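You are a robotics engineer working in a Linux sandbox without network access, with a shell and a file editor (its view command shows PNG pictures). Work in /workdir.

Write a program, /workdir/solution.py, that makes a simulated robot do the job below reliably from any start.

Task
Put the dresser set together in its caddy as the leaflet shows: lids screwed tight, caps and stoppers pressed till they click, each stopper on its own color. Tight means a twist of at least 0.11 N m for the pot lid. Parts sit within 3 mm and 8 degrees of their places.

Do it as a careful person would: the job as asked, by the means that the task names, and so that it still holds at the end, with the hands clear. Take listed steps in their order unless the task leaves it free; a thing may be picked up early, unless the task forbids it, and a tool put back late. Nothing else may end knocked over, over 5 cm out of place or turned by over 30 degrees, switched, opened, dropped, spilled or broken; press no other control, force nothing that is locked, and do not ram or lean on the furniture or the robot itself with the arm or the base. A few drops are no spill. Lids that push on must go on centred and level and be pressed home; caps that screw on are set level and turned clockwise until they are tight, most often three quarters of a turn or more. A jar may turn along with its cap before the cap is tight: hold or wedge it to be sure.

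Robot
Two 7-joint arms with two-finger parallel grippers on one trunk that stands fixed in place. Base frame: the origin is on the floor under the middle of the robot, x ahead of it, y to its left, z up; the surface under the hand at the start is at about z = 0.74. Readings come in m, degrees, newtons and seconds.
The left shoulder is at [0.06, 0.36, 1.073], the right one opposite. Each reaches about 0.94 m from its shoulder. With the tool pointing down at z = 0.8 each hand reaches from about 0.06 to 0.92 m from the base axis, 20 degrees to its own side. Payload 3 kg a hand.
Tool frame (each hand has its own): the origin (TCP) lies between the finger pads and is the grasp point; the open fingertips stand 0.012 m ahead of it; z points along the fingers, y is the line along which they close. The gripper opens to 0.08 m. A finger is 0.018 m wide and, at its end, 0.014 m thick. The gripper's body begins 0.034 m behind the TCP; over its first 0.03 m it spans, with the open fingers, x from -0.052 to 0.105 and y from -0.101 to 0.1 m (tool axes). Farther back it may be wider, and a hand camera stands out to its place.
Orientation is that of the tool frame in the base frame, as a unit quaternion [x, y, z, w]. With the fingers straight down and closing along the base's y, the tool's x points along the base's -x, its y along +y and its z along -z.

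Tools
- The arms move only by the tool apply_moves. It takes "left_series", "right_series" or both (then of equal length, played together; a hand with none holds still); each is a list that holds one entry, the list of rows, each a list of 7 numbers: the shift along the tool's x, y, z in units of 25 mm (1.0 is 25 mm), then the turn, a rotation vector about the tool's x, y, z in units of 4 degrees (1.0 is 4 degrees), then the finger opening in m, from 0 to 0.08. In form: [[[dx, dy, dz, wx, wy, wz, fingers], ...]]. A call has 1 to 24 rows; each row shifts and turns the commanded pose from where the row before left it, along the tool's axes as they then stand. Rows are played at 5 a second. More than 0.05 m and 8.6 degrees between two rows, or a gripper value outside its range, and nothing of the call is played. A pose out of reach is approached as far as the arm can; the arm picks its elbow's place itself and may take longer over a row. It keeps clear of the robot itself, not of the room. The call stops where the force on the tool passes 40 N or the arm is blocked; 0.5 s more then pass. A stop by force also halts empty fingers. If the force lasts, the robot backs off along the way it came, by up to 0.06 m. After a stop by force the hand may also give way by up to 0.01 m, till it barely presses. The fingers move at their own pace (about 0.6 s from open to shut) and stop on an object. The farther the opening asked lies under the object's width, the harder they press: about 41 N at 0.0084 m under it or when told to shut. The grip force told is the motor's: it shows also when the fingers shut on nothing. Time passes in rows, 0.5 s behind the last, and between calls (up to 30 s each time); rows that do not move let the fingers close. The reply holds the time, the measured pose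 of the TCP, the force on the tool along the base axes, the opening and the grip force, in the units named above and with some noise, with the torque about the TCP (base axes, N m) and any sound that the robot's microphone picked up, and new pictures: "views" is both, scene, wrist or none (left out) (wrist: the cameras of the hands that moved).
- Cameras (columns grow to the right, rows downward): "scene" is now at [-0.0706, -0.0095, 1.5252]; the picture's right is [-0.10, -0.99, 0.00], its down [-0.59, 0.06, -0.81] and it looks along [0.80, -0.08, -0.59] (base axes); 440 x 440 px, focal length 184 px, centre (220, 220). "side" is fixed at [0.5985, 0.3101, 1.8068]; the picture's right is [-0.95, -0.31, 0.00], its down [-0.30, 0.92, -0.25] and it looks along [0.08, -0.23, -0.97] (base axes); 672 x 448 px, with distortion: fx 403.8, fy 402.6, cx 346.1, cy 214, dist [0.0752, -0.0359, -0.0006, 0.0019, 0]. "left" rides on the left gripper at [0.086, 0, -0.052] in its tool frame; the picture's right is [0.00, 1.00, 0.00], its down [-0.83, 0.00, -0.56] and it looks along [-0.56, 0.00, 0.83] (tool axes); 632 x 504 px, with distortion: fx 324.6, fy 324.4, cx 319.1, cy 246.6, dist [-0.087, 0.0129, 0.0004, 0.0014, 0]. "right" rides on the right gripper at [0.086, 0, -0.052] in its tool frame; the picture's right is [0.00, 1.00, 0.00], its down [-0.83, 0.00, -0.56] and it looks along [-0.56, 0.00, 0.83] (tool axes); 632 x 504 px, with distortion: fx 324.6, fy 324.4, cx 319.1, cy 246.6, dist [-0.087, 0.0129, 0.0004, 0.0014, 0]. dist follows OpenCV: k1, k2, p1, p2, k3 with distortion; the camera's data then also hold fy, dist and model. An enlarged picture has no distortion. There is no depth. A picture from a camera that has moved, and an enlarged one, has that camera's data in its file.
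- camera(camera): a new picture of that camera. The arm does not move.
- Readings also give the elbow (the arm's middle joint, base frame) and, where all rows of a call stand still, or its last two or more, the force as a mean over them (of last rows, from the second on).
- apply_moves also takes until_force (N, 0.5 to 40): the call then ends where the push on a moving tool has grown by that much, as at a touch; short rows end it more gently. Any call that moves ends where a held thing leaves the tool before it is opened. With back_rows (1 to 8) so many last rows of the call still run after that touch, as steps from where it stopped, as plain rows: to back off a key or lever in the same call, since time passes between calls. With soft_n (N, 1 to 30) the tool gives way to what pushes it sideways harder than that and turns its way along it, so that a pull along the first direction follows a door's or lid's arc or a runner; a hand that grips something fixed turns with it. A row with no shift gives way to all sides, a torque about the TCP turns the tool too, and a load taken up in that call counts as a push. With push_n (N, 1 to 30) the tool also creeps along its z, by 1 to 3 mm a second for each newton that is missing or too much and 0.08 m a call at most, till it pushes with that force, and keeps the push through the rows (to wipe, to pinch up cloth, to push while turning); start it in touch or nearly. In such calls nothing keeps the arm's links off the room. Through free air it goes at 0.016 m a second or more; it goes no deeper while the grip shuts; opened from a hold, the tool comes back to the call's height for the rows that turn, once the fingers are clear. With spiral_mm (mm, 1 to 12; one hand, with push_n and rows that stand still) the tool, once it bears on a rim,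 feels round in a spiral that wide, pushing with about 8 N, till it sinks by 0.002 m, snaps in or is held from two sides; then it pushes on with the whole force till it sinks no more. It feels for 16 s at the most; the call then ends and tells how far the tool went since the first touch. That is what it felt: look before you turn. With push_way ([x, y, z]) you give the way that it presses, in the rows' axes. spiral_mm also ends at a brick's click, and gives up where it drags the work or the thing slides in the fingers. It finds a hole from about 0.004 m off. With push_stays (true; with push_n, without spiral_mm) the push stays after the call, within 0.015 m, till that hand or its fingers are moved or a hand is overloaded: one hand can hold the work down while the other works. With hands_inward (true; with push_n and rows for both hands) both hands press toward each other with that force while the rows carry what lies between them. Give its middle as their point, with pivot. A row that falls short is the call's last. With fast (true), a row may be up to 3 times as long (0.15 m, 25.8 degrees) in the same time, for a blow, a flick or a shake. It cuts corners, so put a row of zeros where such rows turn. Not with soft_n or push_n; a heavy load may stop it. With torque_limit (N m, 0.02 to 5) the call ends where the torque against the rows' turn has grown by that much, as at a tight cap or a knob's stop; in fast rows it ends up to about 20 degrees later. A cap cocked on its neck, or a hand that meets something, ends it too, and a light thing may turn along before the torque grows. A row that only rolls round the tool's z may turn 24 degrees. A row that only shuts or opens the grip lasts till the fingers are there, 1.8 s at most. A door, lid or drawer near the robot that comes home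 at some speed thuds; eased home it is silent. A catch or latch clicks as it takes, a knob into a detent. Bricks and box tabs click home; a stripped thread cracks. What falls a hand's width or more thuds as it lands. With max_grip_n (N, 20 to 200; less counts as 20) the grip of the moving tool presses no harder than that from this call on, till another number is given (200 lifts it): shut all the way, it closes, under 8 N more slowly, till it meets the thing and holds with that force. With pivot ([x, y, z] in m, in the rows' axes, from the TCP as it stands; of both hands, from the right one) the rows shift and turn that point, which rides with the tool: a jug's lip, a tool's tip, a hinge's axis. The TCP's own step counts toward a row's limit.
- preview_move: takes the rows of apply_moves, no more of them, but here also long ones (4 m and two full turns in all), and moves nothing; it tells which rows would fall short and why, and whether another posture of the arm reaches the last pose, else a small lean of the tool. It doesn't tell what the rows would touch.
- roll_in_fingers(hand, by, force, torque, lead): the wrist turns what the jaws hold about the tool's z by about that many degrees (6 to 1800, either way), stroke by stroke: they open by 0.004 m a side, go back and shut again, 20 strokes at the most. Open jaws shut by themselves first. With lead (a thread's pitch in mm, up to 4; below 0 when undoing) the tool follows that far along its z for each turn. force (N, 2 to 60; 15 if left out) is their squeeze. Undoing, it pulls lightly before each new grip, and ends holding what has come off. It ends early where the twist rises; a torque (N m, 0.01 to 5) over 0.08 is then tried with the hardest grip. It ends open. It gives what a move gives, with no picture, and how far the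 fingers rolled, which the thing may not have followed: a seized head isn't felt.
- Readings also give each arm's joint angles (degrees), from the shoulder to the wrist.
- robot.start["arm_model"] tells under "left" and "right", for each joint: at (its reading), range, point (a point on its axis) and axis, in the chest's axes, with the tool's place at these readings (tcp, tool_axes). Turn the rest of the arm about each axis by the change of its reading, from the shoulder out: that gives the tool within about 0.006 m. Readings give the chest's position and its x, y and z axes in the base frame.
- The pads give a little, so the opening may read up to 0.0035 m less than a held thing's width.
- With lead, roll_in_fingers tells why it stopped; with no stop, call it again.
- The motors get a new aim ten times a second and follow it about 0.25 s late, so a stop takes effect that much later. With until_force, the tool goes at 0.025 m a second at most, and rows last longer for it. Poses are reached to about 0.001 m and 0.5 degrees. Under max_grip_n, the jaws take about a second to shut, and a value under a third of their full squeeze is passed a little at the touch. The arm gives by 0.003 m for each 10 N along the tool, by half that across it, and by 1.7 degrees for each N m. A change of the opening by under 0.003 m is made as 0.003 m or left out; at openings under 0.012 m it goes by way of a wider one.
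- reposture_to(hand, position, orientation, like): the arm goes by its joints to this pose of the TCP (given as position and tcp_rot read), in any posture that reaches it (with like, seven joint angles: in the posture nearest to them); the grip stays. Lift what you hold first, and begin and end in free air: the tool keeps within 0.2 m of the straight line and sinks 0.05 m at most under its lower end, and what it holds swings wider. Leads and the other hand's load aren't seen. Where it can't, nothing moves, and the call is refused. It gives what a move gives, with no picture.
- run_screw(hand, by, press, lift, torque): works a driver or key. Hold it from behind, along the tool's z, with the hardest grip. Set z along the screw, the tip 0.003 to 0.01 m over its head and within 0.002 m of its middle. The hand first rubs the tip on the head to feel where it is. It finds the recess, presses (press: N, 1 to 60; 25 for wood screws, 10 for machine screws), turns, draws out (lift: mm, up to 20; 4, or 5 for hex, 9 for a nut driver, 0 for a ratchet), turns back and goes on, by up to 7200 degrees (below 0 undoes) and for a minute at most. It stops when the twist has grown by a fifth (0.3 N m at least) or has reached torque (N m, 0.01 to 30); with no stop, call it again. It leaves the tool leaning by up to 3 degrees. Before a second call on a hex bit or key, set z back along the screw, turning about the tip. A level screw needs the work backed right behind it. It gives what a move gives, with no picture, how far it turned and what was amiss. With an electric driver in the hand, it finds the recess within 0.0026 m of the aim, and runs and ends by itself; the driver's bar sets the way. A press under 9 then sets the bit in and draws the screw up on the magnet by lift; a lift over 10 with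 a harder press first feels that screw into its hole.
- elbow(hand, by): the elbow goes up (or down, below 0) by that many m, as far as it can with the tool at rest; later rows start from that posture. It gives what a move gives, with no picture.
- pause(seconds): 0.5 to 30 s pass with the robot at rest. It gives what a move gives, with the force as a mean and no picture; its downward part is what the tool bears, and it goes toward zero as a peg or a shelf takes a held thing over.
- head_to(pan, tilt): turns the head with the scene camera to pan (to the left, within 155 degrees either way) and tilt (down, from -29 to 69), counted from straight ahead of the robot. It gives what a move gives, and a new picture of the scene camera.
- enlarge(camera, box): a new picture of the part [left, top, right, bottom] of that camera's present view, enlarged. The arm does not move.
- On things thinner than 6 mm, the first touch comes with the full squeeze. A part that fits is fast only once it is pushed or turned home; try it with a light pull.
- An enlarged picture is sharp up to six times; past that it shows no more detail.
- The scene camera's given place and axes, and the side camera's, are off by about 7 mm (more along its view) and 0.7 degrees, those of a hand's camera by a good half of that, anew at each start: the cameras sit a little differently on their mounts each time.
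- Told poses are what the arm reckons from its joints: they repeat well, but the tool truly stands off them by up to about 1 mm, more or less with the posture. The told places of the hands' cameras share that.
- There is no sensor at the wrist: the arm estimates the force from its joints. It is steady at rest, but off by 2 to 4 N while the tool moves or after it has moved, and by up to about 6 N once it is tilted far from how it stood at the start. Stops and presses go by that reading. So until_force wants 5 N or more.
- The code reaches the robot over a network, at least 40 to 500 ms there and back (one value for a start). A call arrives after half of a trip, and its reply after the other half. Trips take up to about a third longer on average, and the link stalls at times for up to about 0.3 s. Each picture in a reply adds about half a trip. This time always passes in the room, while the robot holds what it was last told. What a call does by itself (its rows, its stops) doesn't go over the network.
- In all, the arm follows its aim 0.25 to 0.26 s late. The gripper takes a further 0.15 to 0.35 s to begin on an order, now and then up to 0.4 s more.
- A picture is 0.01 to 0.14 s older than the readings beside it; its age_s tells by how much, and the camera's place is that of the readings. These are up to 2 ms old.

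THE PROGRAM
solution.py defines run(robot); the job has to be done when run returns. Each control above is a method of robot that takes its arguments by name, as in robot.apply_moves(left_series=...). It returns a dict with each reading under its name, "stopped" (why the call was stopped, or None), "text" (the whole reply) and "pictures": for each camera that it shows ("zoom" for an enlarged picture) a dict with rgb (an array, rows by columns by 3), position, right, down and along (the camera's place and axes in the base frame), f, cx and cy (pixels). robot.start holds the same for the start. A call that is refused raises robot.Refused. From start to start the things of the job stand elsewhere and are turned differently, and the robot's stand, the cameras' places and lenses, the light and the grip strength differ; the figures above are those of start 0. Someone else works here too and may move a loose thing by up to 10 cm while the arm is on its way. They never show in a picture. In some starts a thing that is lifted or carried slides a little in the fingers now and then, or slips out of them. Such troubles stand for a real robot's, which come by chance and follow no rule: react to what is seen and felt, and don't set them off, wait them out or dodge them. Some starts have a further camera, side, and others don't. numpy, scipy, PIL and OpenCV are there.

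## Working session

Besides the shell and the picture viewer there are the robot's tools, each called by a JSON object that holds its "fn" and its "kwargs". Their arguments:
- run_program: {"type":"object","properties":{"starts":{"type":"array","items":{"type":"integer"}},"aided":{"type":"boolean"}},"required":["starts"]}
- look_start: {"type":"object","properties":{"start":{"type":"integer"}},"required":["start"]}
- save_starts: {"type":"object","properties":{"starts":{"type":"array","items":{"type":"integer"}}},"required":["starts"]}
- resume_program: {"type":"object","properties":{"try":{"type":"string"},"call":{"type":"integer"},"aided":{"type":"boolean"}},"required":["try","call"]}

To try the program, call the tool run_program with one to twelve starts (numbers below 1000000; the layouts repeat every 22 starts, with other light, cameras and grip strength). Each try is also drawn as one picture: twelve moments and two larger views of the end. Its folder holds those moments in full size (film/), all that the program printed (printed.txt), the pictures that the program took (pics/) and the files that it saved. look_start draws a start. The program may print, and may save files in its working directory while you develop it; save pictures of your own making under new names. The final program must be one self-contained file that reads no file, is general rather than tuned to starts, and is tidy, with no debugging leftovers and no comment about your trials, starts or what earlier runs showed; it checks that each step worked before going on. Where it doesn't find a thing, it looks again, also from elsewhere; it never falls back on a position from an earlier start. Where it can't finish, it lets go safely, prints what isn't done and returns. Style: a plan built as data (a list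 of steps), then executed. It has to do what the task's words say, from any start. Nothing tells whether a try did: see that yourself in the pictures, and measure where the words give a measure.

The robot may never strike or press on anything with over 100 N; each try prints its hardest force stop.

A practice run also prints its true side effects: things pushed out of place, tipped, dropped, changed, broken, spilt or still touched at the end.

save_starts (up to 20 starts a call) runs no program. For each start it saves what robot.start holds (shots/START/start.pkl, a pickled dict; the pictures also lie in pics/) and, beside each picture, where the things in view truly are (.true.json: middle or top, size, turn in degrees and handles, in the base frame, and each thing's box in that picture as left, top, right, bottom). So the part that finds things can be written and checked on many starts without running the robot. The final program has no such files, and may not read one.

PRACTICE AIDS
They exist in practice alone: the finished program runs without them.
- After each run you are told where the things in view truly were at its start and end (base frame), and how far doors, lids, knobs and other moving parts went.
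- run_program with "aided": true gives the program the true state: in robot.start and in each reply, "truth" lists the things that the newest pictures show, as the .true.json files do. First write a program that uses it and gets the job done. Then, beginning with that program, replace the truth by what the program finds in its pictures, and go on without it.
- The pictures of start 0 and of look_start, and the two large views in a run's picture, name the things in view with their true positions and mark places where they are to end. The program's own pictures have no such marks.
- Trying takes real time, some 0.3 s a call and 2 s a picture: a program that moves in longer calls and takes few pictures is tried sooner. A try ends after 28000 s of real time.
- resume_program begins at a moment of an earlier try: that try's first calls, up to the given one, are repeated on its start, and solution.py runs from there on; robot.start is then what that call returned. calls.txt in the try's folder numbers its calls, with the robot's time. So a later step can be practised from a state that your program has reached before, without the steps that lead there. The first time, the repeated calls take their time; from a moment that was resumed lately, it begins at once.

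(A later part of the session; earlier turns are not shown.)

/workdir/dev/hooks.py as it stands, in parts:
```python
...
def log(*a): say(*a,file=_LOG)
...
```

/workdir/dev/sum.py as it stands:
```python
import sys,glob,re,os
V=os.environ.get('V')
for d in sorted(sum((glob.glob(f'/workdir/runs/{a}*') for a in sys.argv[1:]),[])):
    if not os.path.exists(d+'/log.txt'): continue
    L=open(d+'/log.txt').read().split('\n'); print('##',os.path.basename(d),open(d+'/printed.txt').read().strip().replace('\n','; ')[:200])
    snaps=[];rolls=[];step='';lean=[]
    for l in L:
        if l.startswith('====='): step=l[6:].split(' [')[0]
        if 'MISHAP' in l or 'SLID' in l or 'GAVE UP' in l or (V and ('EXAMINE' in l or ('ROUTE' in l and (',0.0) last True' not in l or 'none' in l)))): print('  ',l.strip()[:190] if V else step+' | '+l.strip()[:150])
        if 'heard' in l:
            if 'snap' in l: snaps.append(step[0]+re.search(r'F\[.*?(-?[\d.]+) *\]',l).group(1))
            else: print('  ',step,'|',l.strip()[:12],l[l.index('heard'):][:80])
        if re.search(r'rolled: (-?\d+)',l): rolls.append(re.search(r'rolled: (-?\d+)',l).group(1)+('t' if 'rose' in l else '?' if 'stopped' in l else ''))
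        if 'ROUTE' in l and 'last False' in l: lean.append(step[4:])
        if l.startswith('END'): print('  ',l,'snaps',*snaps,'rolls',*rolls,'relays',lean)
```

{"fn": "run_program", "kwargs": {"starts": [22,23,24,25,26,27,28,29,30,31,32]}}

```text
start 22: the program ran to its end; ended at 1477 s after 469 calls; force stops 0; side effects: none; picture: runs/028_start22/film.png
truly, at the start (base frame, m): dresser caddy middle [0.76, 0.01, 0.764], turned -116.0 degrees; scent bottle middle [0.871, 0.32, 0.775], turned -114.0 degrees; scent bottle middle [0.944, 0.306, 0.775], turned -93.0 degrees; scent bottle middle [0.796, 0.234, 0.775], turned -78.0 degrees; cream pot middle [0.604, 0.21, 0.76], turned -81.0 degrees; open lipstick middle [0.748, -0.301, 0.773], turned -117.0 degrees; cream pot middle [0.694, 0.342, 0.76], turned -74.0 degrees; open lipstick middle [0.728, -0.34, 0.773], turned -117.0 degrees; bottle stopper middle [0.642, -0.378, 0.765], turned -117.0 degrees; bottle stopper middle [0.687, -0.288, 0.765], turned -117.0 degrees; bottle stopper middle [0.665, -0.333, 0.765], turned -117.0 degrees; pot lid middle [0.744, -0.189, 0.748], turned -62.0 degrees; lipstick cap middle [0.709, -0.38, 0.763], turned -117.0 degrees; pot lid middle [0.859, -0.305, 0.748], turned -85.0 degrees; lipstick cap middle [0.689, -0.419, 0.763], turned -117.0 degrees; stopper board middle [0.692, -0.346, 0.748], turned -117.0 degrees
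truly, at the end (base frame, m): dresser caddy middle [0.738, 0.014, 0.764], turned -129.0 degrees; scent bottle middle [0.818, 0.059, 0.783], turned -129.0 degrees; scent bottle middle [0.764, -0.008, 0.783], turned -72.0 degrees; scent bottle middle [0.71, -0.072, 0.783], turned -129.0 degrees; cream pot middle [0.652, -0.035, 0.768], turned -130.0 degrees; open lipstick middle [0.724, 0.053, 0.777], turned -34.0 degrees; cream pot middle [0.768, 0.108, 0.768], turned -128.0 degrees; open lipstick middle [0.696, 0.019, 0.777], turned -97.0 degrees; bottle stopper middle [0.818, 0.059, 0.828], turned -39.0 degrees; bottle stopper middle [0.764, -0.008, 0.828], turned -8.0 degrees; bottle stopper middle [0.71, -0.072, 0.828], turned -98.0 degrees; pot lid middle [0.652, -0.035, 0.787], turned 137.0 degrees; lipstick cap middle [0.724, 0.053, 0.795], turned -84.0 degrees; pot lid middle [0.768, 0.108, 0.787], turned 18.0 degrees; lipstick cap middle [0.696, 0.019, 0.795], turned -18.0 degrees; stopper board middle [0.692, -0.346, 0.748], turned -117.0 degrees

start 23: the program ran to its end; ended at 870 s after 360 calls; force stops 0; side effects: none; picture: runs/028_start23/film.png
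truly, at the start (base frame, m): dresser caddy middle [0.814, -0.038, 0.764], turned -91.0 degrees; scent bottle middle [0.766, 0.32, 0.775], turned -106.0 degrees; scent bottle middle [0.763, 0.417, 0.775], turned -83.0 degrees; scent bottle middle [0.796, 0.209, 0.775], turned -127.0 degrees; cream pot middle [0.609, 0.2, 0.76], turned -123.0 degrees; open lipstick middle [0.738, -0.272, 0.773], turned -109.0 degrees; cream pot middle [0.58, 0.28, 0.76], turned -97.0 degrees; open lipstick middle [0.724, -0.314, 0.773], turned -109.0 degrees; bottle stopper middle [0.644, -0.363, 0.765], turned -109.0 degrees; bottle stopper middle [0.676, -0.268, 0.765], turned -109.0 degrees; bottle stopper middle [0.66, -0.316, 0.765], turned -109.0 degrees; pot lid middle [0.818, -0.235, 0.748], turned -103.0 degrees; lipstick cap middle [0.71, -0.356, 0.763], turned -109.0 degrees; pot lid middle [0.833, -0.311, 0.748], turned -107.0 degrees; lipstick cap middle [0.696, -0.397, 0.763], turned -109.0 degrees; stopper board middle [0.688, -0.325, 0.748], turned -109.0 degrees
truly, at the end (base frame, m): dresser caddy middle [0.814, -0.038, 0.764], turned -91.0 degrees; scent bottle middle [0.849, 0.046, 0.783], turned 179.0 degrees; scent bottle middle [0.848, -0.038, 0.783], turned -113.0 degrees; scent bottle middle [0.846, -0.124, 0.783], turned -91.0 degrees; cream pot middle [0.78, 0.055, 0.768], turned 89.0 degrees; open lipstick middle [0.779, -0.015, 0.777], turned 0.0 degrees; cream pot middle [0.777, -0.129, 0.768], turned -90.0 degrees; open lipstick middle [0.778, -0.059, 0.777], turned 120.0 degrees; bottle stopper middle [0.849, 0.046, 0.828], turned -137.0 degrees; bottle stopper middle [0.848, -0.038, 0.828], turned -30.0 degrees; bottle stopper middle [0.846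, -0.124, 0.828], turned -1.0 degrees; pot lid middle [0.777, -0.129, 0.787], turned 92.0 degrees; lipstick cap middle [0.779, -0.015, 0.795], turned -61.0 degrees; pot lid middle [0.78, 0.055, 0.787], turned 117.0 degrees; lipstick cap middle [0.778, -0.059, 0.795], turned 30.0 degrees; stopper board middle [0.689, -0.325, 0.748], turned -109.0 degrees

start 24: the program ran to its end; ended at 770 s after 301 calls; force stops 0; side effects: none; picture: runs/028_start24/film.png
truly, at the start (base frame, m): dresser caddy middle [0.749, -0.019, 0.764], turned -99.0 degrees; scent bottle middle [0.864, 0.179, 0.775], turned -109.0 degrees; scent bottle middle [0.895, 0.34, 0.775], turned -70.0 degrees; scent bottle middle [0.792, 0.214, 0.775], turned -61.0 degrees; cream pot middle [0.724, 0.226, 0.76], turned -107.0 degrees; open lipstick middle [0.674, -0.248, 0.773], turned -81.0 degrees; cream pot middle [0.743, 0.36, 0.76], turned -75.0 degrees; open lipstick middle [0.681, -0.292, 0.773], turned -81.0 degrees; bottle stopper middle [0.633, -0.372, 0.765], turned -81.0 degrees; bottle stopper middle [0.617, -0.274, 0.765], turned -81.0 degrees; bottle stopper middle [0.625, -0.323, 0.765], turned -81.0 degrees; pot lid middle [0.811, -0.275, 0.748], turned -87.0 degrees; lipstick cap middle [0.688, -0.335, 0.763], turned -81.0 degrees; pot lid middle [0.79, -0.373, 0.748], turned -124.0 degrees; lipstick cap middle [0.695, -0.379, 0.763], turned -81.0 degrees; stopper board middle [0.655, -0.318, 0.748], turned -81.0 degrees
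truly, at the end (base frame, m): dresser caddy middle [0.749, -0.018, 0.764], turned -100.0 degrees; scent bottle middle [0.795, 0.061, 0.783], turned -100.0 degrees; scent bottle middle [0.782, -0.023, 0.783], turned -110.0 degrees; scent bottle middle [0.768, -0.107, 0.783], turned -100.0 degrees; cream pot middle [0.729, 0.079, 0.768], turned -100.0 degrees; open lipstick middle [0.718, 0.009, 0.777], turned -114.0 degrees; cream pot middle [0.699, -0.103, 0.768], turned -98.0 degrees; open lipstick middle [0.71, -0.034, 0.777], turned -85.0 degrees; bottle stopper middle [0.795, 0.061, 0.828], turned 6.0 degrees; bottle stopper middle [0.782, -0.023, 0.828], turned 6.0 degrees; bottle stopper middle [0.768, -0.107, 0.828], turned -71.0 degrees; pot lid middle [0.729, 0.079, 0.787], turned 112.0 degrees; lipstick cap middle [0.718, 0.009, 0.795], turned 6.0 degrees; pot lid middle [0.699, -0.103, 0.787], turned 77.0 degrees; lipstick cap middle [0.71, -0.034, 0.795], turned -24.0 degrees; stopper board middle [0.655, -0.318, 0.748], turned -81.0 degrees

start 25: the program ran to its end; ended at 944 s after 339 calls; force stops 0; side effects: none; picture: runs/028_start25/film.png
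truly, at the start (base frame, m): dresser caddy middle [0.807, -0.029, 0.764], turned -85.0 degrees; scent bottle middle [0.836, 0.256, 0.775], turned -58.0 degrees; scent bottle middle [0.763, 0.419, 0.775], turned -93.0 degrees; scent bottle middle [0.744, 0.226, 0.775], turned -97.0 degrees; cream pot middle [0.631, 0.159, 0.76], turned -94.0 degrees; open lipstick middle [0.726, -0.258, 0.773], turned -97.0 degrees; cream pot middle [0.668, 0.299, 0.76], turned -99.0 degrees; open lipstick middle [0.72, -0.301, 0.773], turned -97.0 degrees; bottle stopper middle [0.651, -0.365, 0.765], turned -97.0 degrees; bottle stopper middle [0.664, -0.266, 0.765], turned -97.0 degrees; bottle stopper middle [0.658, -0.315, 0.765], turned -97.0 degrees; pot lid middle [0.838, -0.273, 0.748], turned -113.0 degrees; lipstick cap middle [0.715, -0.345, 0.763], turned -97.0 degrees; pot lid middle [0.917, -0.236, 0.748], turned -88.0 degrees; lipstick cap middle [0.709, -0.388, 0.763], turned -97.0 degrees; stopper board middle [0.688, -0.319, 0.748], turned -97.0 degrees
truly, at the end (base frame, m): dresser caddy middle [0.807, -0.029, 0.764], turned -85.0 degrees; scent bottle middle [0.833, 0.057, 0.783], turned -85.0 degrees; scent bottle middle [0.841, -0.026, 0.783], turned 152.0 degrees; scent bottle middle [0.848, -0.11, 0.783], turned -85.0 degrees; cream pot middle [0.763, 0.059, 0.768], turned -85.0 degrees; open lipstick middle [0.77, -0.011, 0.777], turned -10.0 degrees; cream pot middle [0.779, -0.124, 0.768], turned -175.0 degrees; open lipstick middle [0.774, -0.054, 0.777], turned 141.0 degrees; bottle stopper middle [0.833, 0.057, 0.828], turned 20.0 degrees; bottle stopper middle [0.841, -0.026, 0.828], turned -25.0 degrees; bottle stopper middle [0.848, -0.11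, 0.828], turned 36.0 degrees; pot lid middle [0.779, -0.124, 0.787], turned 60.0 degrees; lipstick cap middle [0.77, -0.011, 0.795], turned -55.0 degrees; pot lid middle [0.763, 0.059, 0.787], turned 66.0 degrees; lipstick cap middle [0.774, -0.054, 0.795], turned -70.0 degrees; stopper board middle [0.688, -0.319, 0.748], turned -97.0 degrees

start 26: the program ran to its end; ended at 1004 s after 369 calls; force stops 0; side effects: none; picture: runs/028_start26/film.png
truly, at the start (base frame, m): dresser caddy middle [0.732, -0.019, 0.764], turned -110.0 degrees; scent bottle middle [0.78, 0.278, 0.775], turned -82.0 degrees; scent bottle middle [0.936, 0.28, 0.775], turned -92.0 degrees; scent bottle middle [0.914, 0.165, 0.775], turned -128.0 degrees; cream pot middle [0.696, 0.179, 0.76], turned -109.0 degrees; open lipstick middle [0.653, -0.265, 0.773], turned -72.0 degrees; cream pot middle [0.604, 0.305, 0.76], turned -68.0 degrees; open lipstick middle [0.667, -0.307, 0.773], turned -72.0 degrees; bottle stopper middle [0.633, -0.394, 0.765], turned -72.0 degrees; bottle stopper middle [0.601, -0.3, 0.765], turned -72.0 degrees; bottle stopper middle [0.617, -0.347, 0.765], turned -72.0 degrees; pot lid middle [0.893, -0.242, 0.748], turned -72.0 degrees; lipstick cap middle [0.681, -0.349, 0.763], turned -72.0 degrees; pot lid middle [0.813, -0.25, 0.748], turned -77.0 degrees; lipstick cap middle [0.695, -0.391, 0.763], turned -72.0 degrees; stopper board middle [0.646, -0.338, 0.748], turned -72.0 degrees
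truly, at the end (base frame, m): dresser caddy middle [0.732, -0.019, 0.764], turned -111.0 degrees; scent bottle middle [0.793, 0.049, 0.783], turned 69.0 degrees; scent bottle middle [0.764, -0.031, 0.783], turned -68.0 degrees; scent bottle middle [0.733, -0.11, 0.783], turned -111.0 degrees; cream pot middle [0.731, 0.079, 0.768], turned -112.0 degrees; open lipstick middle [0.707, 0.014, 0.777], turned -126.0 degrees; cream pot middle [0.666, -0.093, 0.768], turned -111.0 degrees; open lipstick middle [0.691, -0.027, 0.777], turned -97.0 degrees; bottle stopper middle [0.793, 0.049, 0.828], turned -19.0 degrees; bottle stopper middle [0.764, -0.031, 0.828], turned -33.0 degrees; bottle stopper middle [0.733, -0.11, 0.828], turned -49.0 degrees; pot lid middle [0.731, 0.079, 0.787], turned 102.0 degrees; lipstick cap middle [0.707, 0.014, 0.795], turned 99.0 degrees; pot lid middle [0.666, -0.093, 0.787], turned 112.0 degrees; lipstick cap middle [0.691, -0.027, 0.795], turned -52.0 degrees; stopper board middle [0.646, -0.338, 0.748], turned -72.0 degrees

start 27: the program ran to its end; ended at 825 s after 333 calls; force stops 0; side effects: none; picture: runs/028_start27/film.png
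truly, at the start (base frame, m): dresser caddy middle [0.775, 0.019, 0.764], turned -79.0 degrees; scent bottle middle [0.805, 0.328, 0.775], turned -53.0 degrees; scent bottle middle [0.902, 0.369, 0.775], turned -74.0 degrees; scent bottle middle [0.807, 0.211, 0.775], turned -98.0 degrees; cream pot middle [0.64, 0.23, 0.76], turned -92.0 degrees; open lipstick middle [0.697, -0.229, 0.773], turned -98.0 degrees; cream pot middle [0.572, 0.323, 0.76], turned -92.0 degrees; open lipstick middle [0.691, -0.273, 0.773], turned -98.0 degrees; bottle stopper middle [0.621, -0.335, 0.765], turned -98.0 degrees; bottle stopper middle [0.636, -0.236, 0.765], turned -98.0 degrees; bottle stopper middle [0.629, -0.286, 0.765], turned -98.0 degrees; pot lid middle [0.799, -0.216, 0.748], turned -60.0 degrees; lipstick cap middle [0.685, -0.316, 0.763], turned -98.0 degrees; pot lid middle [0.85, -0.315, 0.748], turned -97.0 degrees; lipstick cap middle [0.679, -0.36, 0.763], turned -98.0 degrees; stopper board middle [0.658, -0.29, 0.748], turned -98.0 degrees
truly, at the end (base frame, m): dresser caddy middle [0.775, 0.018, 0.764], turned -79.0 degrees; scent bottle middle [0.792, 0.108, 0.783], turned -79.0 degrees; scent bottle middle [0.808, 0.025, 0.783], turned -78.0 degrees; scent bottle middle [0.824, -0.058, 0.783], turned -78.0 degrees; cream pot middle [0.722, 0.101, 0.768], turned -79.0 degrees; open lipstick middle [0.736, 0.033, 0.777], turned 25.0 degrees; cream pot middle [0.758, -0.078, 0.768], turned 102.0 degrees; open lipstick middle [0.745, -0.01, 0.777], turned 175.0 degrees; bottle stopper middle [0.792, 0.108, 0.828], turned 13.0 degrees; bottle stopper middle [0.808, 0.025, 0.828], turned -80.0 degrees; bottle stopper middle [0.824, -0.058, 0.828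], turned 41.0 degrees; pot lid middle [0.758, -0.078, 0.787], turned 133.0 degrees; lipstick cap middle [0.736, 0.033, 0.795], turned -20.0 degrees; pot lid middle [0.722, 0.101, 0.787], turned 150.0 degrees; lipstick cap middle [0.745, -0.01, 0.795], turned -34.0 degrees; stopper board middle [0.659, -0.29, 0.748], turned -98.0 degrees

start 28: the program ran to its end; ended at 824 s after 314 calls; force stops 0; side effects: none; picture: runs/028_start28/film.png
truly, at the start (base frame, m): dresser caddy middle [0.737, -0.034, 0.764], turned -65.0 degrees; scent bottle middle [0.755, 0.232, 0.775], turned -111.0 degrees; scent bottle middle [0.758, 0.297, 0.775], turned -94.0 degrees; scent bottle middle [0.837, 0.19, 0.775], turned -127.0 degrees; cream pot middle [0.583, 0.182, 0.76], turned -104.0 degrees; open lipstick middle [0.642, -0.267, 0.773], turned -66.0 degrees; cream pot middle [0.666, 0.375, 0.76], turned -76.0 degrees; open lipstick middle [0.659, -0.307, 0.773], turned -66.0 degrees; bottle stopper middle [0.633, -0.397, 0.765], turned -66.0 degrees; bottle stopper middle [0.593, -0.305, 0.765], turned -66.0 degrees; bottle stopper middle [0.613, -0.351, 0.765], turned -66.0 degrees; pot lid middle [0.869, -0.259, 0.748], turned -113.0 degrees; lipstick cap middle [0.677, -0.347, 0.763], turned -66.0 degrees; pot lid middle [0.812, -0.351, 0.748], turned -101.0 degrees; lipstick cap middle [0.695, -0.388, 0.763], turned -66.0 degrees; stopper board middle [0.641, -0.339, 0.748], turned -66.0 degrees
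truly, at the end (base frame, m): dresser caddy middle [0.737, -0.034, 0.764], turned -65.0 degrees; scent bottle middle [0.731, 0.056, 0.783], turned -155.0 degrees; scent bottle middle [0.768, -0.02, 0.783], turned 156.0 degrees; scent bottle middle [0.803, -0.096, 0.783], turned -65.0 degrees; cream pot middle [0.744, -0.133, 0.768], turned -154.0 degrees; open lipstick middle [0.696, -0.03, 0.777], turned -80.0 degrees; cream pot middle [0.666, 0.034, 0.768], turned -64.0 degrees; open lipstick middle [0.715, -0.069, 0.777], turned -50.0 degrees; bottle stopper middle [0.731, 0.056, 0.828], turned -4.0 degrees; bottle stopper middle [0.768, -0.02, 0.828], turned -20.0 degrees; bottle stopper middle [0.803, -0.096, 0.828], turned -6.0 degrees; pot lid middle [0.744, -0.133, 0.787], turned 123.0 degrees; lipstick cap middle [0.696, -0.03, 0.795], turned 10.0 degrees; pot lid middle [0.666, 0.034, 0.787], turned 105.0 degrees; lipstick cap middle [0.715, -0.069, 0.795], turned 70.0 degrees; stopper board middle [0.641, -0.339, 0.748], turned -66.0 degrees

start 29: the program ran to its end; ended at 852 s after 313 calls; force stops 0; side effects: none; picture: runs/028_start29/film.png
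truly, at the start (base frame, m): dresser caddy middle [0.742, -0.017, 0.764], turned -74.0 degrees; scent bottle middle [0.755, 0.302, 0.775], turned -118.0 degrees; scent bottle middle [0.753, 0.379, 0.775], turned -100.0 degrees; scent bottle middle [0.782, 0.214, 0.775], turned -75.0 degrees; cream pot middle [0.666, 0.184, 0.76], turned -115.0 degrees; open lipstick middle [0.686, -0.23, 0.773], turned -74.0 degrees; cream pot middle [0.658, 0.266, 0.76], turned -127.0 degrees; open lipstick middle [0.698, -0.272, 0.773], turned -74.0 degrees; bottle stopper middle [0.66, -0.358, 0.765], turned -74.0 degrees; bottle stopper middle [0.633, -0.262, 0.765], turned -74.0 degrees; bottle stopper middle [0.646, -0.31, 0.765], turned -74.0 degrees; pot lid middle [0.933, -0.249, 0.748], turned -62.0 degrees; lipstick cap middle [0.71, -0.314, 0.763], turned -74.0 degrees; pot lid middle [0.817, -0.303, 0.748], turned -56.0 degrees; lipstick cap middle [0.722, -0.357, 0.763], turned -74.0 degrees; stopper board middle [0.675, -0.301, 0.748], turned -74.0 degrees
truly, at the end (base frame, m): dresser caddy middle [0.752, -0.019, 0.764], turned -79.0 degrees; scent bottle middle [0.769, 0.071, 0.783], turned -169.0 degrees; scent bottle middle [0.785, -0.012, 0.783], turned -141.0 degrees; scent bottle middle [0.8, -0.096, 0.783], turned -80.0 degrees; cream pot middle [0.7, 0.065, 0.768], turned -168.0 degrees; open lipstick middle [0.713, -0.003, 0.777], turned -87.0 degrees; cream pot middle [0.733, -0.116, 0.768], turned -170.0 degrees; open lipstick middle [0.722, -0.047, 0.777], turned -64.0 degrees; bottle stopper middle [0.769, 0.071, 0.828], turned 56.0 degrees; bottle stopper middle [0.785, -0.012, 0.828], turned -129.0 degrees; bottle stopper middle [0.8, -0.096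, 0.828], turned -21.0 degrees; pot lid middle [0.733, -0.116, 0.787], turned 68.0 degrees; lipstick cap middle [0.713, -0.003, 0.795], turned -34.0 degrees; pot lid middle [0.7, 0.065, 0.787], turned 151.0 degrees; lipstick cap middle [0.722, -0.047, 0.795], turned -48.0 degrees; stopper board middle [0.675, -0.302, 0.748], turned -74.0 degrees

start 30: the program ran to its end; ended at 856 s after 337 calls; force stops 0; side effects: none; picture: runs/028_start30/film.png
truly, at the start (base frame, m): dresser caddy middle [0.777, 0.008, 0.764], turned -95.0 degrees; scent bottle middle [0.899, 0.275, 0.775], turned -109.0 degrees; scent bottle middle [0.756, 0.341, 0.775], turned -106.0 degrees; scent bottle middle [0.749, 0.241, 0.775], turned -67.0 degrees; cream pot middle [0.614, 0.15, 0.76], turned -71.0 degrees; open lipstick middle [0.72, -0.248, 0.773], turned -116.0 degrees; cream pot middle [0.623, 0.35, 0.76], turned -56.0 degrees; open lipstick middle [0.701, -0.287, 0.773], turned -116.0 degrees; bottle stopper middle [0.616, -0.326, 0.765], turned -116.0 degrees; bottle stopper middle [0.66, -0.236, 0.765], turned -116.0 degrees; bottle stopper middle [0.638, -0.281, 0.765], turned -116.0 degrees; pot lid middle [0.799, -0.244, 0.748], turned -122.0 degrees; lipstick cap middle [0.682, -0.327, 0.763], turned -116.0 degrees; pot lid middle [0.842, -0.362, 0.748], turned -84.0 degrees; lipstick cap middle [0.663, -0.366, 0.763], turned -116.0 degrees; stopper board middle [0.665, -0.294, 0.748], turned -116.0 degrees
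truly, at the end (base frame, m): dresser caddy middle [0.777, 0.008, 0.764], turned -95.0 degrees; scent bottle middle [0.818, 0.089, 0.783], turned -95.0 degrees; scent bottle middle [0.81, 0.005, 0.783], turned 173.0 degrees; scent bottle middle [0.803, -0.079, 0.783], turned -96.0 degrees; cream pot middle [0.749, 0.103, 0.768], turned -95.0 degrees; open lipstick middle [0.744, 0.033, 0.777], turned -4.0 degrees; cream pot middle [0.734, -0.081, 0.768], turned 85.0 degrees; open lipstick middle [0.74, -0.011, 0.777], turned 115.0 degrees; bottle stopper middle [0.818, 0.089, 0.828], turned -81.0 degrees; bottle stopper middle [0.81, 0.005, 0.828], turned -50.0 degrees; bottle stopper middle [0.803, -0.079, 0.828], turned -52.0 degrees; pot lid middle [0.749, 0.103, 0.787], turned 54.0 degrees; lipstick cap middle [0.744, 0.033, 0.795], turned -35.0 degrees; pot lid middle [0.734, -0.081, 0.787], turned 121.0 degrees; lipstick cap middle [0.74, -0.011, 0.795], turned -65.0 degrees; stopper board middle [0.665, -0.294, 0.748], turned -116.0 degrees

start 31: the program ran to its end; ended at 865 s after 366 calls; force stops 1, the hardest at 40 N; side effects: none; picture: runs/028_start31/film.png
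truly, at the start (base frame, m): dresser caddy middle [0.78, -0.025, 0.764], turned -72.0 degrees; scent bottle middle [0.837, 0.175, 0.775], turned -114.0 degrees; scent bottle middle [0.885, 0.297, 0.775], turned -61.0 degrees; scent bottle middle [0.913, 0.218, 0.775], turned -55.0 degrees; cream pot middle [0.71, 0.231, 0.76], turned -87.0 degrees; open lipstick middle [0.702, -0.267, 0.773], turned -107.0 degrees; cream pot middle [0.64, 0.226, 0.76], turned -90.0 degrees; open lipstick middle [0.689, -0.309, 0.773], turned -107.0 degrees; bottle stopper middle [0.611, -0.36, 0.765], turned -107.0 degrees; bottle stopper middle [0.64, -0.265, 0.765], turned -107.0 degrees; bottle stopper middle [0.625, -0.313, 0.765], turned -107.0 degrees; pot lid middle [0.802, -0.243, 0.748], turned -106.0 degrees; lipstick cap middle [0.676, -0.351, 0.763], turned -107.0 degrees; pot lid middle [0.79, -0.381, 0.748], turned -117.0 degrees; lipstick cap middle [0.663, -0.393, 0.763], turned -107.0 degrees; stopper board middle [0.654, -0.321, 0.748], turned -107.0 degrees
truly, at the end (base frame, m): dresser caddy middle [0.78, -0.025, 0.764], turned -72.0 degrees; scent bottle middle [0.785, 0.066, 0.783], turned -72.0 degrees; scent bottle middle [0.812, -0.014, 0.783], turned -86.0 degrees; scent bottle middle [0.837, -0.096, 0.783], turned -72.0 degrees; cream pot middle [0.774, -0.124, 0.768], turned -162.0 degrees; open lipstick middle [0.739, -0.015, 0.777], turned -86.0 degrees; cream pot middle [0.717, 0.051, 0.768], turned -72.0 degrees; open lipstick middle [0.752, -0.057, 0.777], turned -148.0 degrees; bottle stopper middle [0.785, 0.066, 0.828], turned -11.0 degrees; bottle stopper middle [0.812, -0.014, 0.828], turned 123.0 degrees; bottle stopper middle [0.837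, -0.096, 0.828], turned 64.0 degrees; pot lid middle [0.717, 0.051, 0.787], turned 93.0 degrees; lipstick cap middle [0.739, -0.015, 0.795], turned 3.0 degrees; pot lid middle [0.774, -0.124, 0.787], turned 81.0 degrees; lipstick cap middle [0.752, -0.057, 0.795], turned -42.0 degrees; stopper board middle [0.654, -0.321, 0.748], turned -107.0 degrees

start 32: the program ran to its end; ended at 890 s after 317 calls; force stops 0; side effects: none; picture: runs/028_start32/film.png
truly, at the start (base frame, m): dresser caddy middle [0.757, -0.006, 0.764], turned -108.0 degrees; scent bottle middle [0.817, 0.302, 0.775], turned -66.0 degrees; scent bottle middle [0.761, 0.418, 0.775], turned -85.0 degrees; scent bottle middle [0.745, 0.214, 0.775], turned -100.0 degrees; cream pot middle [0.656, 0.202, 0.76], turned -75.0 degrees; open lipstick middle [0.682, -0.239, 0.773], turned -59.0 degrees; cream pot middle [0.603, 0.304, 0.76], turned -101.0 degrees; open lipstick middle [0.705, -0.276, 0.773], turned -59.0 degrees; bottle stopper middle [0.69, -0.369, 0.765], turned -59.0 degrees; bottle stopper middle [0.639, -0.283, 0.765], turned -59.0 degrees; bottle stopper middle [0.664, -0.326, 0.765], turned -59.0 degrees; pot lid middle [0.862, -0.204, 0.748], turned -75.0 degrees; lipstick cap middle [0.727, -0.314, 0.763], turned -59.0 degrees; pot lid middle [0.871, -0.333, 0.748], turned -128.0 degrees; lipstick cap middle [0.75, -0.352, 0.763], turned -59.0 degrees; stopper board middle [0.69, -0.311, 0.748], turned -59.0 degrees
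truly, at the end (base frame, m): dresser caddy middle [0.757, -0.006, 0.764], turned -108.0 degrees; scent bottle middle [0.816, 0.065, 0.783], turned -108.0 degrees; scent bottle middle [0.788, -0.015, 0.783], turned -74.0 degrees; scent bottle middle [0.762, -0.096, 0.783], turned -108.0 degrees; cream pot middle [0.752, 0.093, 0.768], turned -107.0 degrees; open lipstick middle [0.73, 0.026, 0.777], turned -50.0 degrees; cream pot middle [0.694, -0.082, 0.768], turned -109.0 degrees; open lipstick middle [0.717, -0.015, 0.777], turned -48.0 degrees; bottle stopper middle [0.816, 0.065, 0.828], turned 42.0 degrees; bottle stopper middle [0.788, -0.015, 0.828], turned 11.0 degrees; bottle stopper middle [0.762, -0.096, 0.828], turned -48.0 degrees; pot lid middle [0.752, 0.093, 0.787], turned 133.0 degrees; lipstick cap middle [0.73, 0.026, 0.795], turned -33.0 degrees; pot lid middle [0.694, -0.082, 0.787], turned 35.0 degrees; lipstick cap middle [0.717, -0.015, 0.795], turned -34.0 degrees; stopper board middle [0.69, -0.311, 0.748], turned -59.0 degrees
```

```bash
cd /workdir && python dev/sum.py 028 | cut -c1-200
```

```text
## 028_start22 
   set left pot | MISHAP [21] v15 the green bottle isn't where it was
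   set left lid | MISHAP [63] v32 the left lid slipped out of the fingers
   screw left lid | MISHAP [109] v48 the caddy isn't where it was
   set green bottle | MISHAP [156] v64 the green bottle slipped out of the fingers
   set pink stopper | MISHAP [294] v117 the pink stopper isn't seated
   set pink stopper | held d=[-2.18  0.01  3.72] rot=[ 0.03 -0.69 -0.01] -> (819.3,58.0,841.4|-38.8,0.7) seen 0.78 edges 0.97 paint 0.47 SLID
   set pink stopper | held d=[-2.09  0.03  3.66] rot=[ 0.1  -0.54 -0.03] -> (816.6,60.1,823.5|-39.3,0.2) seen 0.78 edges 0.95 paint 0.44 SLID
   set left lipstick | held d=[-3.55 -0.13 14.41] rot=[0.  0.2 0. ] -> (724.6,54.3,771.0|-39.6,0.9) seen 0.67 edges 0.92 paint 0.02 SLID
   set left lipstick | held d=[-3.53 -0.13 14.39] rot=[-0.    0.21 -0.  ] -> (724.0,53.2,768.9|-38.6,0.4) seen 0.67 edges 0.90 paint 0.02 SLID
   set left lipstick | held d=[-3.53 -0.13 14.39] rot=[-0.03  0.21 -0.01] -> (723.1,54.3,768.1|-38.6,0.3) seen 0.67 edges 0.90 paint 0.02 SLID
   set right cap | MISHAP [385] v148 the right cap slipped out of the fingers
   set right cap | held d=[ 1.32 -0.25 -1.81] rot=[ 0.05 -5.11 -0.04] -> (633.7,183.9,784.5|5.0,94.8) seen 0.55 edges 1.00 paint 0.70 SLID
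   set right cap | held d=[ 1.34 -0.14 -1.91] rot=[ 0.07 -6.14 -0.05] -> (634.0,184.3,761.8|1.2,91.2) seen 0.55 edges 0.97 paint 0.70 SLID
   END 469 calls 179 views t 1477.2 snaps p10.5 p22.9 p17.6 p30.1 p30.3 rolls 525t 9t 2t 3t 2t 1t 514t 10t 2t relays ['left lid', 'green bottle', 'green bottle', 'right cap', 'right cap', 'right cap']
## 028_start23 
   set pink stopper | MISHAP [258] v94 the pink stopper isn't seated
   END 360 calls 130 views t 870.1 snaps p18.2 p30. p18.2 p24. p29.4 rolls 483t 9t 2t 515t 14t 2t relays ['green bottle', 'blue bottle', 'pink stopper']
## 028_start24 
   END 301 calls 116 views t 769.9 snaps p17.8 p18. p11.4 p23.8 p17.3 rolls 515t 2t 2t 505t 2t 2t relays []
## 028_start25 
   set right lid | MISHAP [93] v39 the right lid isn't where it was
   END 339 calls 129 views t 943.7 snaps p17.8 p23.8 p17.8 p18.7 p16.8 rolls 493t 9t 2t 501t 9t 1t relays ['right pot', 'green bottle']
## 028_start26 
   set pink bottle | MISHAP [146] v58 the pink bottle slipped out of the fingers
   set pink stopper | held d=[-3.67  0.09  7.44] rot=[ 0.04 -0.02  0.02] -> (792.2,48.7,834.7|9.5,0.2) seen 0.67 edges 0.73 paint 0.32 SLID
   set pink stopper | held d=[-2.3   0.09  5.94] rot=[ 0.18 -4.23  0.1 ] -> (792.4,47.0,825.9|9.0,4.1) seen 0.66 edges 0.92 paint 0.32 SLID
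   set pink stopper | held d=[1.36 0.18 2.46] rot=[-0.09 -6.9  -0.06] -> (793.2,47.4,830.3|9.5,2.9) seen 0.62 edges 0.60 paint 0.27 SLID
   set pink stopper | MISHAP [249] v96 the pink stopper stuck on its way down
   set pink stopper | held d=[-11.31   0.02  22.46] rot=[-0.07 -1.96 -0.04] -> (794.6,46.6,820.4|9.3,4.8) seen 1.00 edges 0.47 paint 0.55 SLID
   set pink stopper | MISHAP [251] v97 the pink stopper isn't seen between the fingers
   set pink stopper | held d=[-11.61   0.61  22.74] rot=[-0.01 -2.66 -0.  ] -> (794.1,46.6,820.4|9.3,4.1) seen 0.98 edges 0.49 paint 0.59 SLID
   set pink stopper | MISHAP [253] v98 the pink stopper isn't seen between the fingers
   END 369 calls 137 views t 1003.5 snaps p17.5 p17.5 p30.8 p18.3 p31. rolls 503t 14t 1t 524t 9t 1t relays ['pink bottle']
## 028_start27 
   set left lid | MISHAP [52] v26 the left lid isn't where it was
   END 333 calls 123 views t 824.6 snaps p24.9 p16.3 p30.2 p29.9 p17.1 rolls 483t 9t 2t 500t 10t 2t relays ['green bottle']
## 028_start28 
   END 314 calls 121 views t 824.3 snaps p18.2 p24.9 p17.9 p24. p11.9 rolls 496t 10t 2t 483t 9t 1t relays ['green bottle']
## 028_start29 
   set left lid | held d=[ 0.13 -0.03  9.69] rot=[ 0.33 -0.62 -0.  ] -> (680.0,59.8,802.5|31.7,0.6) seen 0.80 edges 0.98 paint 0.60 SLID
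   set left lid | held d=[0.11 0.02 9.71] rot=[ 0.25 -0.66 -0.  ] -> (680.2,61.4,793.4|31.7,0.3) seen 0.80 edges 0.98 paint 0.59 SLID
   set blue bottle | MISHAP [135] v55 the blue bottle isn't where it was
   END 313 calls 121 views t 851.4 snaps p17.8 p17.6 p30.1 p24.2 p17.8 rolls 485t 9t 2t 517t 10t 2t relays ['green bottle']
## 028_start30 
   END 337 calls 124 views t 856.0 snaps p17.4 p24.6 p24.2 p18. p24.1 rolls 520t 9t 2t 525t 9t 2t relays ['green bottle', 'pink stopper']
## 028_start31 
   set blue stopper | MISHAP [212] v82 the blue stopper isn't seated
   set blue stopper | held d=[ 2.48 -0.11 -3.1 ] rot=[ 0.03 -0.63 -0.01] -> (810.4,-13.5,824.5|122.9,0.6) seen 0.77 edges 0.93 paint 0.88 SLID
   set blue stopper | held d=[ 2.39 -0.1  -3.  ] rot=[-0.   -0.36 -0.  ] -> (811.3,-13.8,824.8|122.9,0.3) seen 0.77 edges 0.95 paint 0.91 SLID
   set blue stopper | MISHAP [229] v88 the blue stopper isn't seated
   set blue stopper | held d=[ 2.93 -0.05 -3.2 ] rot=[ 0.12 -0.16 -0.03] -> (807.9,-16.1,846.2|123.0,0.2) seen 0.79 edges 0.93 paint 0.90 SLID
   set blue stopper | held d=[ 3.03 -0.07 -3.32] rot=[-0.06 -0.68  0.  ] -> (811.6,-14.1,824.1|123.5,0.7) seen 0.80 edges 0.91 paint 0.82 SLID
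   set blue stopper | MISHAP [244] v93 the blue stopper isn't seated
   END 366 calls 137 views t 865.1 snaps p12.9 p24.2 p18.7 p12.4 p23.9 rolls 493t 10t 2t 484t 9t 2t relays ['right pot', 'green bottle']
## 028_start32 
   END 317 calls 119 views t 890.2 snaps p19.2 p17.4 p25.1 p29.7 p23.9 rolls 503t 14t 2t 497t 10t 2t relays ['green bottle']
```

```bash
cd /workdir && cat > dev/seg.sh <<'E'
#!/bin/bash
# seg.sh run 'from' 'to' : compact log segment
awk "/$2/,/$3/" /workdir/runs/$1/log.txt | grep -v "^    view\|unseen" | sed -e 's/ T\[.*\]e-1//' -e 's/ j7.*el \[[^]]*\]//' -e 's/ t=[0-9.]*//' -e 's/  */ /g' -e 's/ \[\]$//' -e 's/seen /s/' -e 's/edges /e/' -e 's/paint /p/' | cut -c1-${W:-170}
E
chmod +x dev/seg.sh; dev/seg.sh 028_start31 '===== set blue stopper .2[01]' 'view 94 ' | grep -v "follow caddy" | head -95
```

```text
===== set blue stopper [214]
 ROUTE blue stopper right cost 2.3 h 29 w 21.6 pick (812.1,-13.0,836.9|-146.8,166.0) place (811.0,-13.8,839.5|-146.8,166.0) goal (811.0,-13.8,810.6|123.2,0.0) last True 0
 [215] right (812.1,-13.1,899.0|-146.9,165.7) F[ 0.2 1.1 -0.8] g30.1/0.2
 follow blue bottle d=[-0.01 0.05 0. ] -> (810.8,-13.9,748.3|-26.9,0.0) s0.64 e0.94 p0.85
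 follow blue stopper d=[-0.06 -0.03 -0. ] -> (811.8,-13.2,807.7|123.1,0.0) s0.69 e0.90 p0.95
 [216] right (812.2,-13.4,868.4|-147.4,166.2) F[-1.4 1.2 -1. ] g30.1/0.1
 [217] right (812.2,-13.5,868.7|-147.4,166.2) F[-1.2 1.3 -0.9] g30.1/0.2
 follow blue bottle d=[ 0.07 -0.15 0. ] -> (811.0,-14.3,748.4|-26.7,0.0) s0.63 e0.97 p0.82
 follow blue stopper d=[ 0.86 0.65 -0. ] -> (812.9,-12.8,807.8|123.3,0.0) s0.66 e0.78 p0.93
 [218] right (812.9,-12.7,837.1|-146.4,166.1) F[-1.2 0.2 -1.4] g30.1/0.0
 [219] right (812.9,-12.7,837.0|-146.5,166.2) F[-1.2 0.2 -1.5] g21.1/21.6
 [220] right (812.6,-13.1,855.9|-146.5,166.2) F[-0.8 0.6 -1.3] g21.1/21.5
 [221] right (811.5,-13.9,874.7|-146.5,166.2) F[-1. 0.1 -2.6] g21.1/21.3
 held d=[ 2.27 -0.13 -2.86] rot=[ 0.08 -0.21 -0.02] -> (809.2,-15.6,847.7|123.4,0.3) s0.77 e0.95 p0.89 
 follow blue bottle d=[-0.02 0.1 0. ] -> (811.1,-14.1,748.4|-26.8,0.0) s0.75 e0.96 p0.80
 [222] right (812.8,-11.8,852.1|-146.9,166.2) F[-1.7 1. -1. ] g21.1/21.4
 [223] right (812.9,-11.8,851.3|-146.9,166.2) F[-1.9 0.8 -1.5] g21.1/21.8
 held d=[ 2.48 -0.11 -3.1 ] rot=[ 0.03 -0.63 -0.01] -> (810.4,-13.5,824.5|122.9,0.6) s0.77 e0.93 p0.88 SLID
 follow blue bottle d=[ 0.05 -0.06 0. ] -> (811.2,-14.0,748.2|-26.7,0.0) s0.71 e0.95 p0.78
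 [224] right (814.0,-11.9,851.6|-146.9,166.9) F[-1.7 0.3 -1.7] g21.1/21.1
 [225] right (814.0,-11.9,851.6|-146.9,166.9) F[-1.8 0.5 -1.7] g21.1/21.8
 held d=[ 2.39 -0.1 -3. ] rot=[-0. -0.36 -0. ] -> (811.3,-13.8,824.8|122.9,0.3) s0.77 e0.95 p0.91 SLID
 follow blue bottle d=[-0.01 0.03 0. ] -> (811.2,-14.2,748.4|-26.8,0.0) s0.71 e0.95 p0.80
 [226] right (814.2,-11.7,837.0|-146.4,166.8) F[-1.2 0.2 2. ] g21.1/21.3
 LOWERED blue stopper d=[ 0.46 0.09 -0.44] F=[-1.2 0.2 2. ] NO TOUCH
 [227] right (814.2,-11.8,837.0|-146.4,166.9) F[ 0. 0.6 -1.5] g29.1/0.0
 [228] right (813.4,-12.5,888.8|-146.4,166.8) F[-0.8 1. -1.4] g29.1/0.0
 [229] right (813.5,-12.6,889.9|-146.4,166.7) F[-1.3 0.6 -0.7] g29.1/0.1
 follow blue bottle d=[ 0. -0.03 0. ] -> (811.1,-14.3,748.3|-26.8,0.0) s0.63 e0.93 p0.85
 MISHAP [229] v88 the blue stopper isn't seated
 HEIGHT blue stopper (0.6,1.4,59.2|149.8,0.0) s0.67 e0.94 p0.95
 [230] right (813.5,-12.6,889.8|-146.4,166.7) F[-1.3 0.7 -0.6] g0.6/0.1
 [231] right (813.3,-12.5,944.4|-146.4,166.7) F[-2. 1.1 -1.9] g0.6/0.0
===== set blue stopper [231]
 ROUTE blue stopper right cost 2.4 h 29 w 21.6 pick (812.3,-13.4,836.4|-147.0,166.0) place (811.1,-14.3,839.1|-146.8,166.0) goal (811.1,-14.3,810.3|123.2,0.0) last True 0
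 [232] right (812.2,-13.6,898.7|-147.0,166.0) F[-0.4 -0.2 -2. ] g29.6/0.0
 follow blue bottle d=[-0.01 0.03 0. ] -> (810.8,-14.3,748.3|-26.8,0.0) s0.63 e0.92 p0.85
 follow blue stopper d=[ 0.01 -0.05 -0. ] -> (812.0,-13.4,807.6|123.0,0.0) s0.69 e0.88 p0.96
 [233] right (812.2,-13.4,868.4|-147.1,165.8) F[-0.5 1.1 -0.9] g29.6/0.0
 [234] right (812.3,-13.6,868.3|-147.1,165.8) F[-0.9 1. -1.4] g29.6/0.1
 follow blue bottle d=[-0.02 0.03 0. ] -> (811.3,-14.1,748.3|-26.9,0.0) s0.64 e0.96 p0.82
 follow blue stopper d=[ 0.87 0.75 -0. ] -> (813.3,-12.5,807.5|123.0,0.0) s0.66 e0.77 p0.92
 [235] right (813.3,-12.5,835.8|-147.0,166.1) F[ 0.2 0.3 -0.7] g29.6/0.1
 [236] right (813.3,-12.5,835.5|-147.0,166.1) F[ 0. 0.1 -0.8] g22.1/17.3
 [237] right (813.3,-12.5,856.7|-147.0,166.1) F[-0.2 -0.4 -2.1] g22.1/17.6
 [238] right (810.8,-14.1,871.8|-147.0,166.1) F[-0.3 0. -2.3] g22.1/18.0
 held d=[ 2.93 -0.05 -3.2 ] rot=[ 0.12 -0.16 -0.03] -> (807.9,-16.1,846.2|123.0,0.2) s0.79 e0.93 p0.90 SLID
 follow blue bottle d=[ 0.07 -0.25 0. ] -> (811.1,-14.1,748.4|-26.6,0.0) s0.74 e0.97 p0.80
 [239] right (814.3,-11.8,849.8|-146.5,166.2) F[-0.7 1.1 -0.8] g22.1/17.4
 [240] right (814.5,-12.1,849.6|-146.5,166.2) F[-0.5 0.9 -0.8] g22.1/17.0
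 held d=[ 3.03 -0.07 -3.32] rot=[-0.06 -0.68 0. ] -> (811.6,-14.1,824.1|123.5,0.7) s0.80 e0.91 p0.82 SLID
 follow blue bottle d=[0.05 0.26 0. ] -> (811.3,-14.0,748.4|-26.8,0.0) s0.71 e0.95 p0.74
 [241] right (814.4,-11.8,835.5|-146.4,166.7) F[-1.6 -0.4 2.1] g22.1/17.8
 LOWERED blue stopper d=[ 0.22 0.22 -0.35] F=[-1.6 -0.4 2.1] NO TOUCH
 [242] right (814.4,-12.2,832.8|-146.6,167.1) F[-0.7 0.9 -1.5] g30.1/0.0
 [243] right (814.3,-12.2,887.5|-146.6,167.2) F[-1.6 0.6 -1.3] g30.1/0.1
 [244] right (814.5,-12.0,887.9|-146.6,167.1) F[-1.7 0.7 -1.3] g30.1/0.0
 follow blue bottle d=[-0.1 -0.06 0. ] -> (811.0,-14.2,748.2|-26.9,0.0) s0.63 e0.94 p0.84
 MISHAP [244] v93 the blue stopper isn't seated
 HEIGHT blue stopper (0.5,1.4,59.3|150.0,0.0) s0.68 e0.93 p0.95
 [245] right (814.5,-12.0,887.9|-146.6,167.1) F[-1.7 0.9 -1.3] g0.0/25.9
 [246] right (814.3,-11.9,942.7|-146.6,167.1) F[-0.5 0.9 -1.4] g0.0/25.8
===== set blue stopper [246]
 ROUTE blue stopper right cost 2.4 h 29 w 21.6 pick (812.1,-13.2,836.3|-146.8,166.0) place (811.0,-14.2,839.0|-146.9,166.0) goal (811.0,-14.2,810.2|123.1,0.0) last True 0
 [247] right (811.8,-13.1,898.5|-147.0,166.0) F[-1.4 0.5 0.3] g30.1/0.1
```

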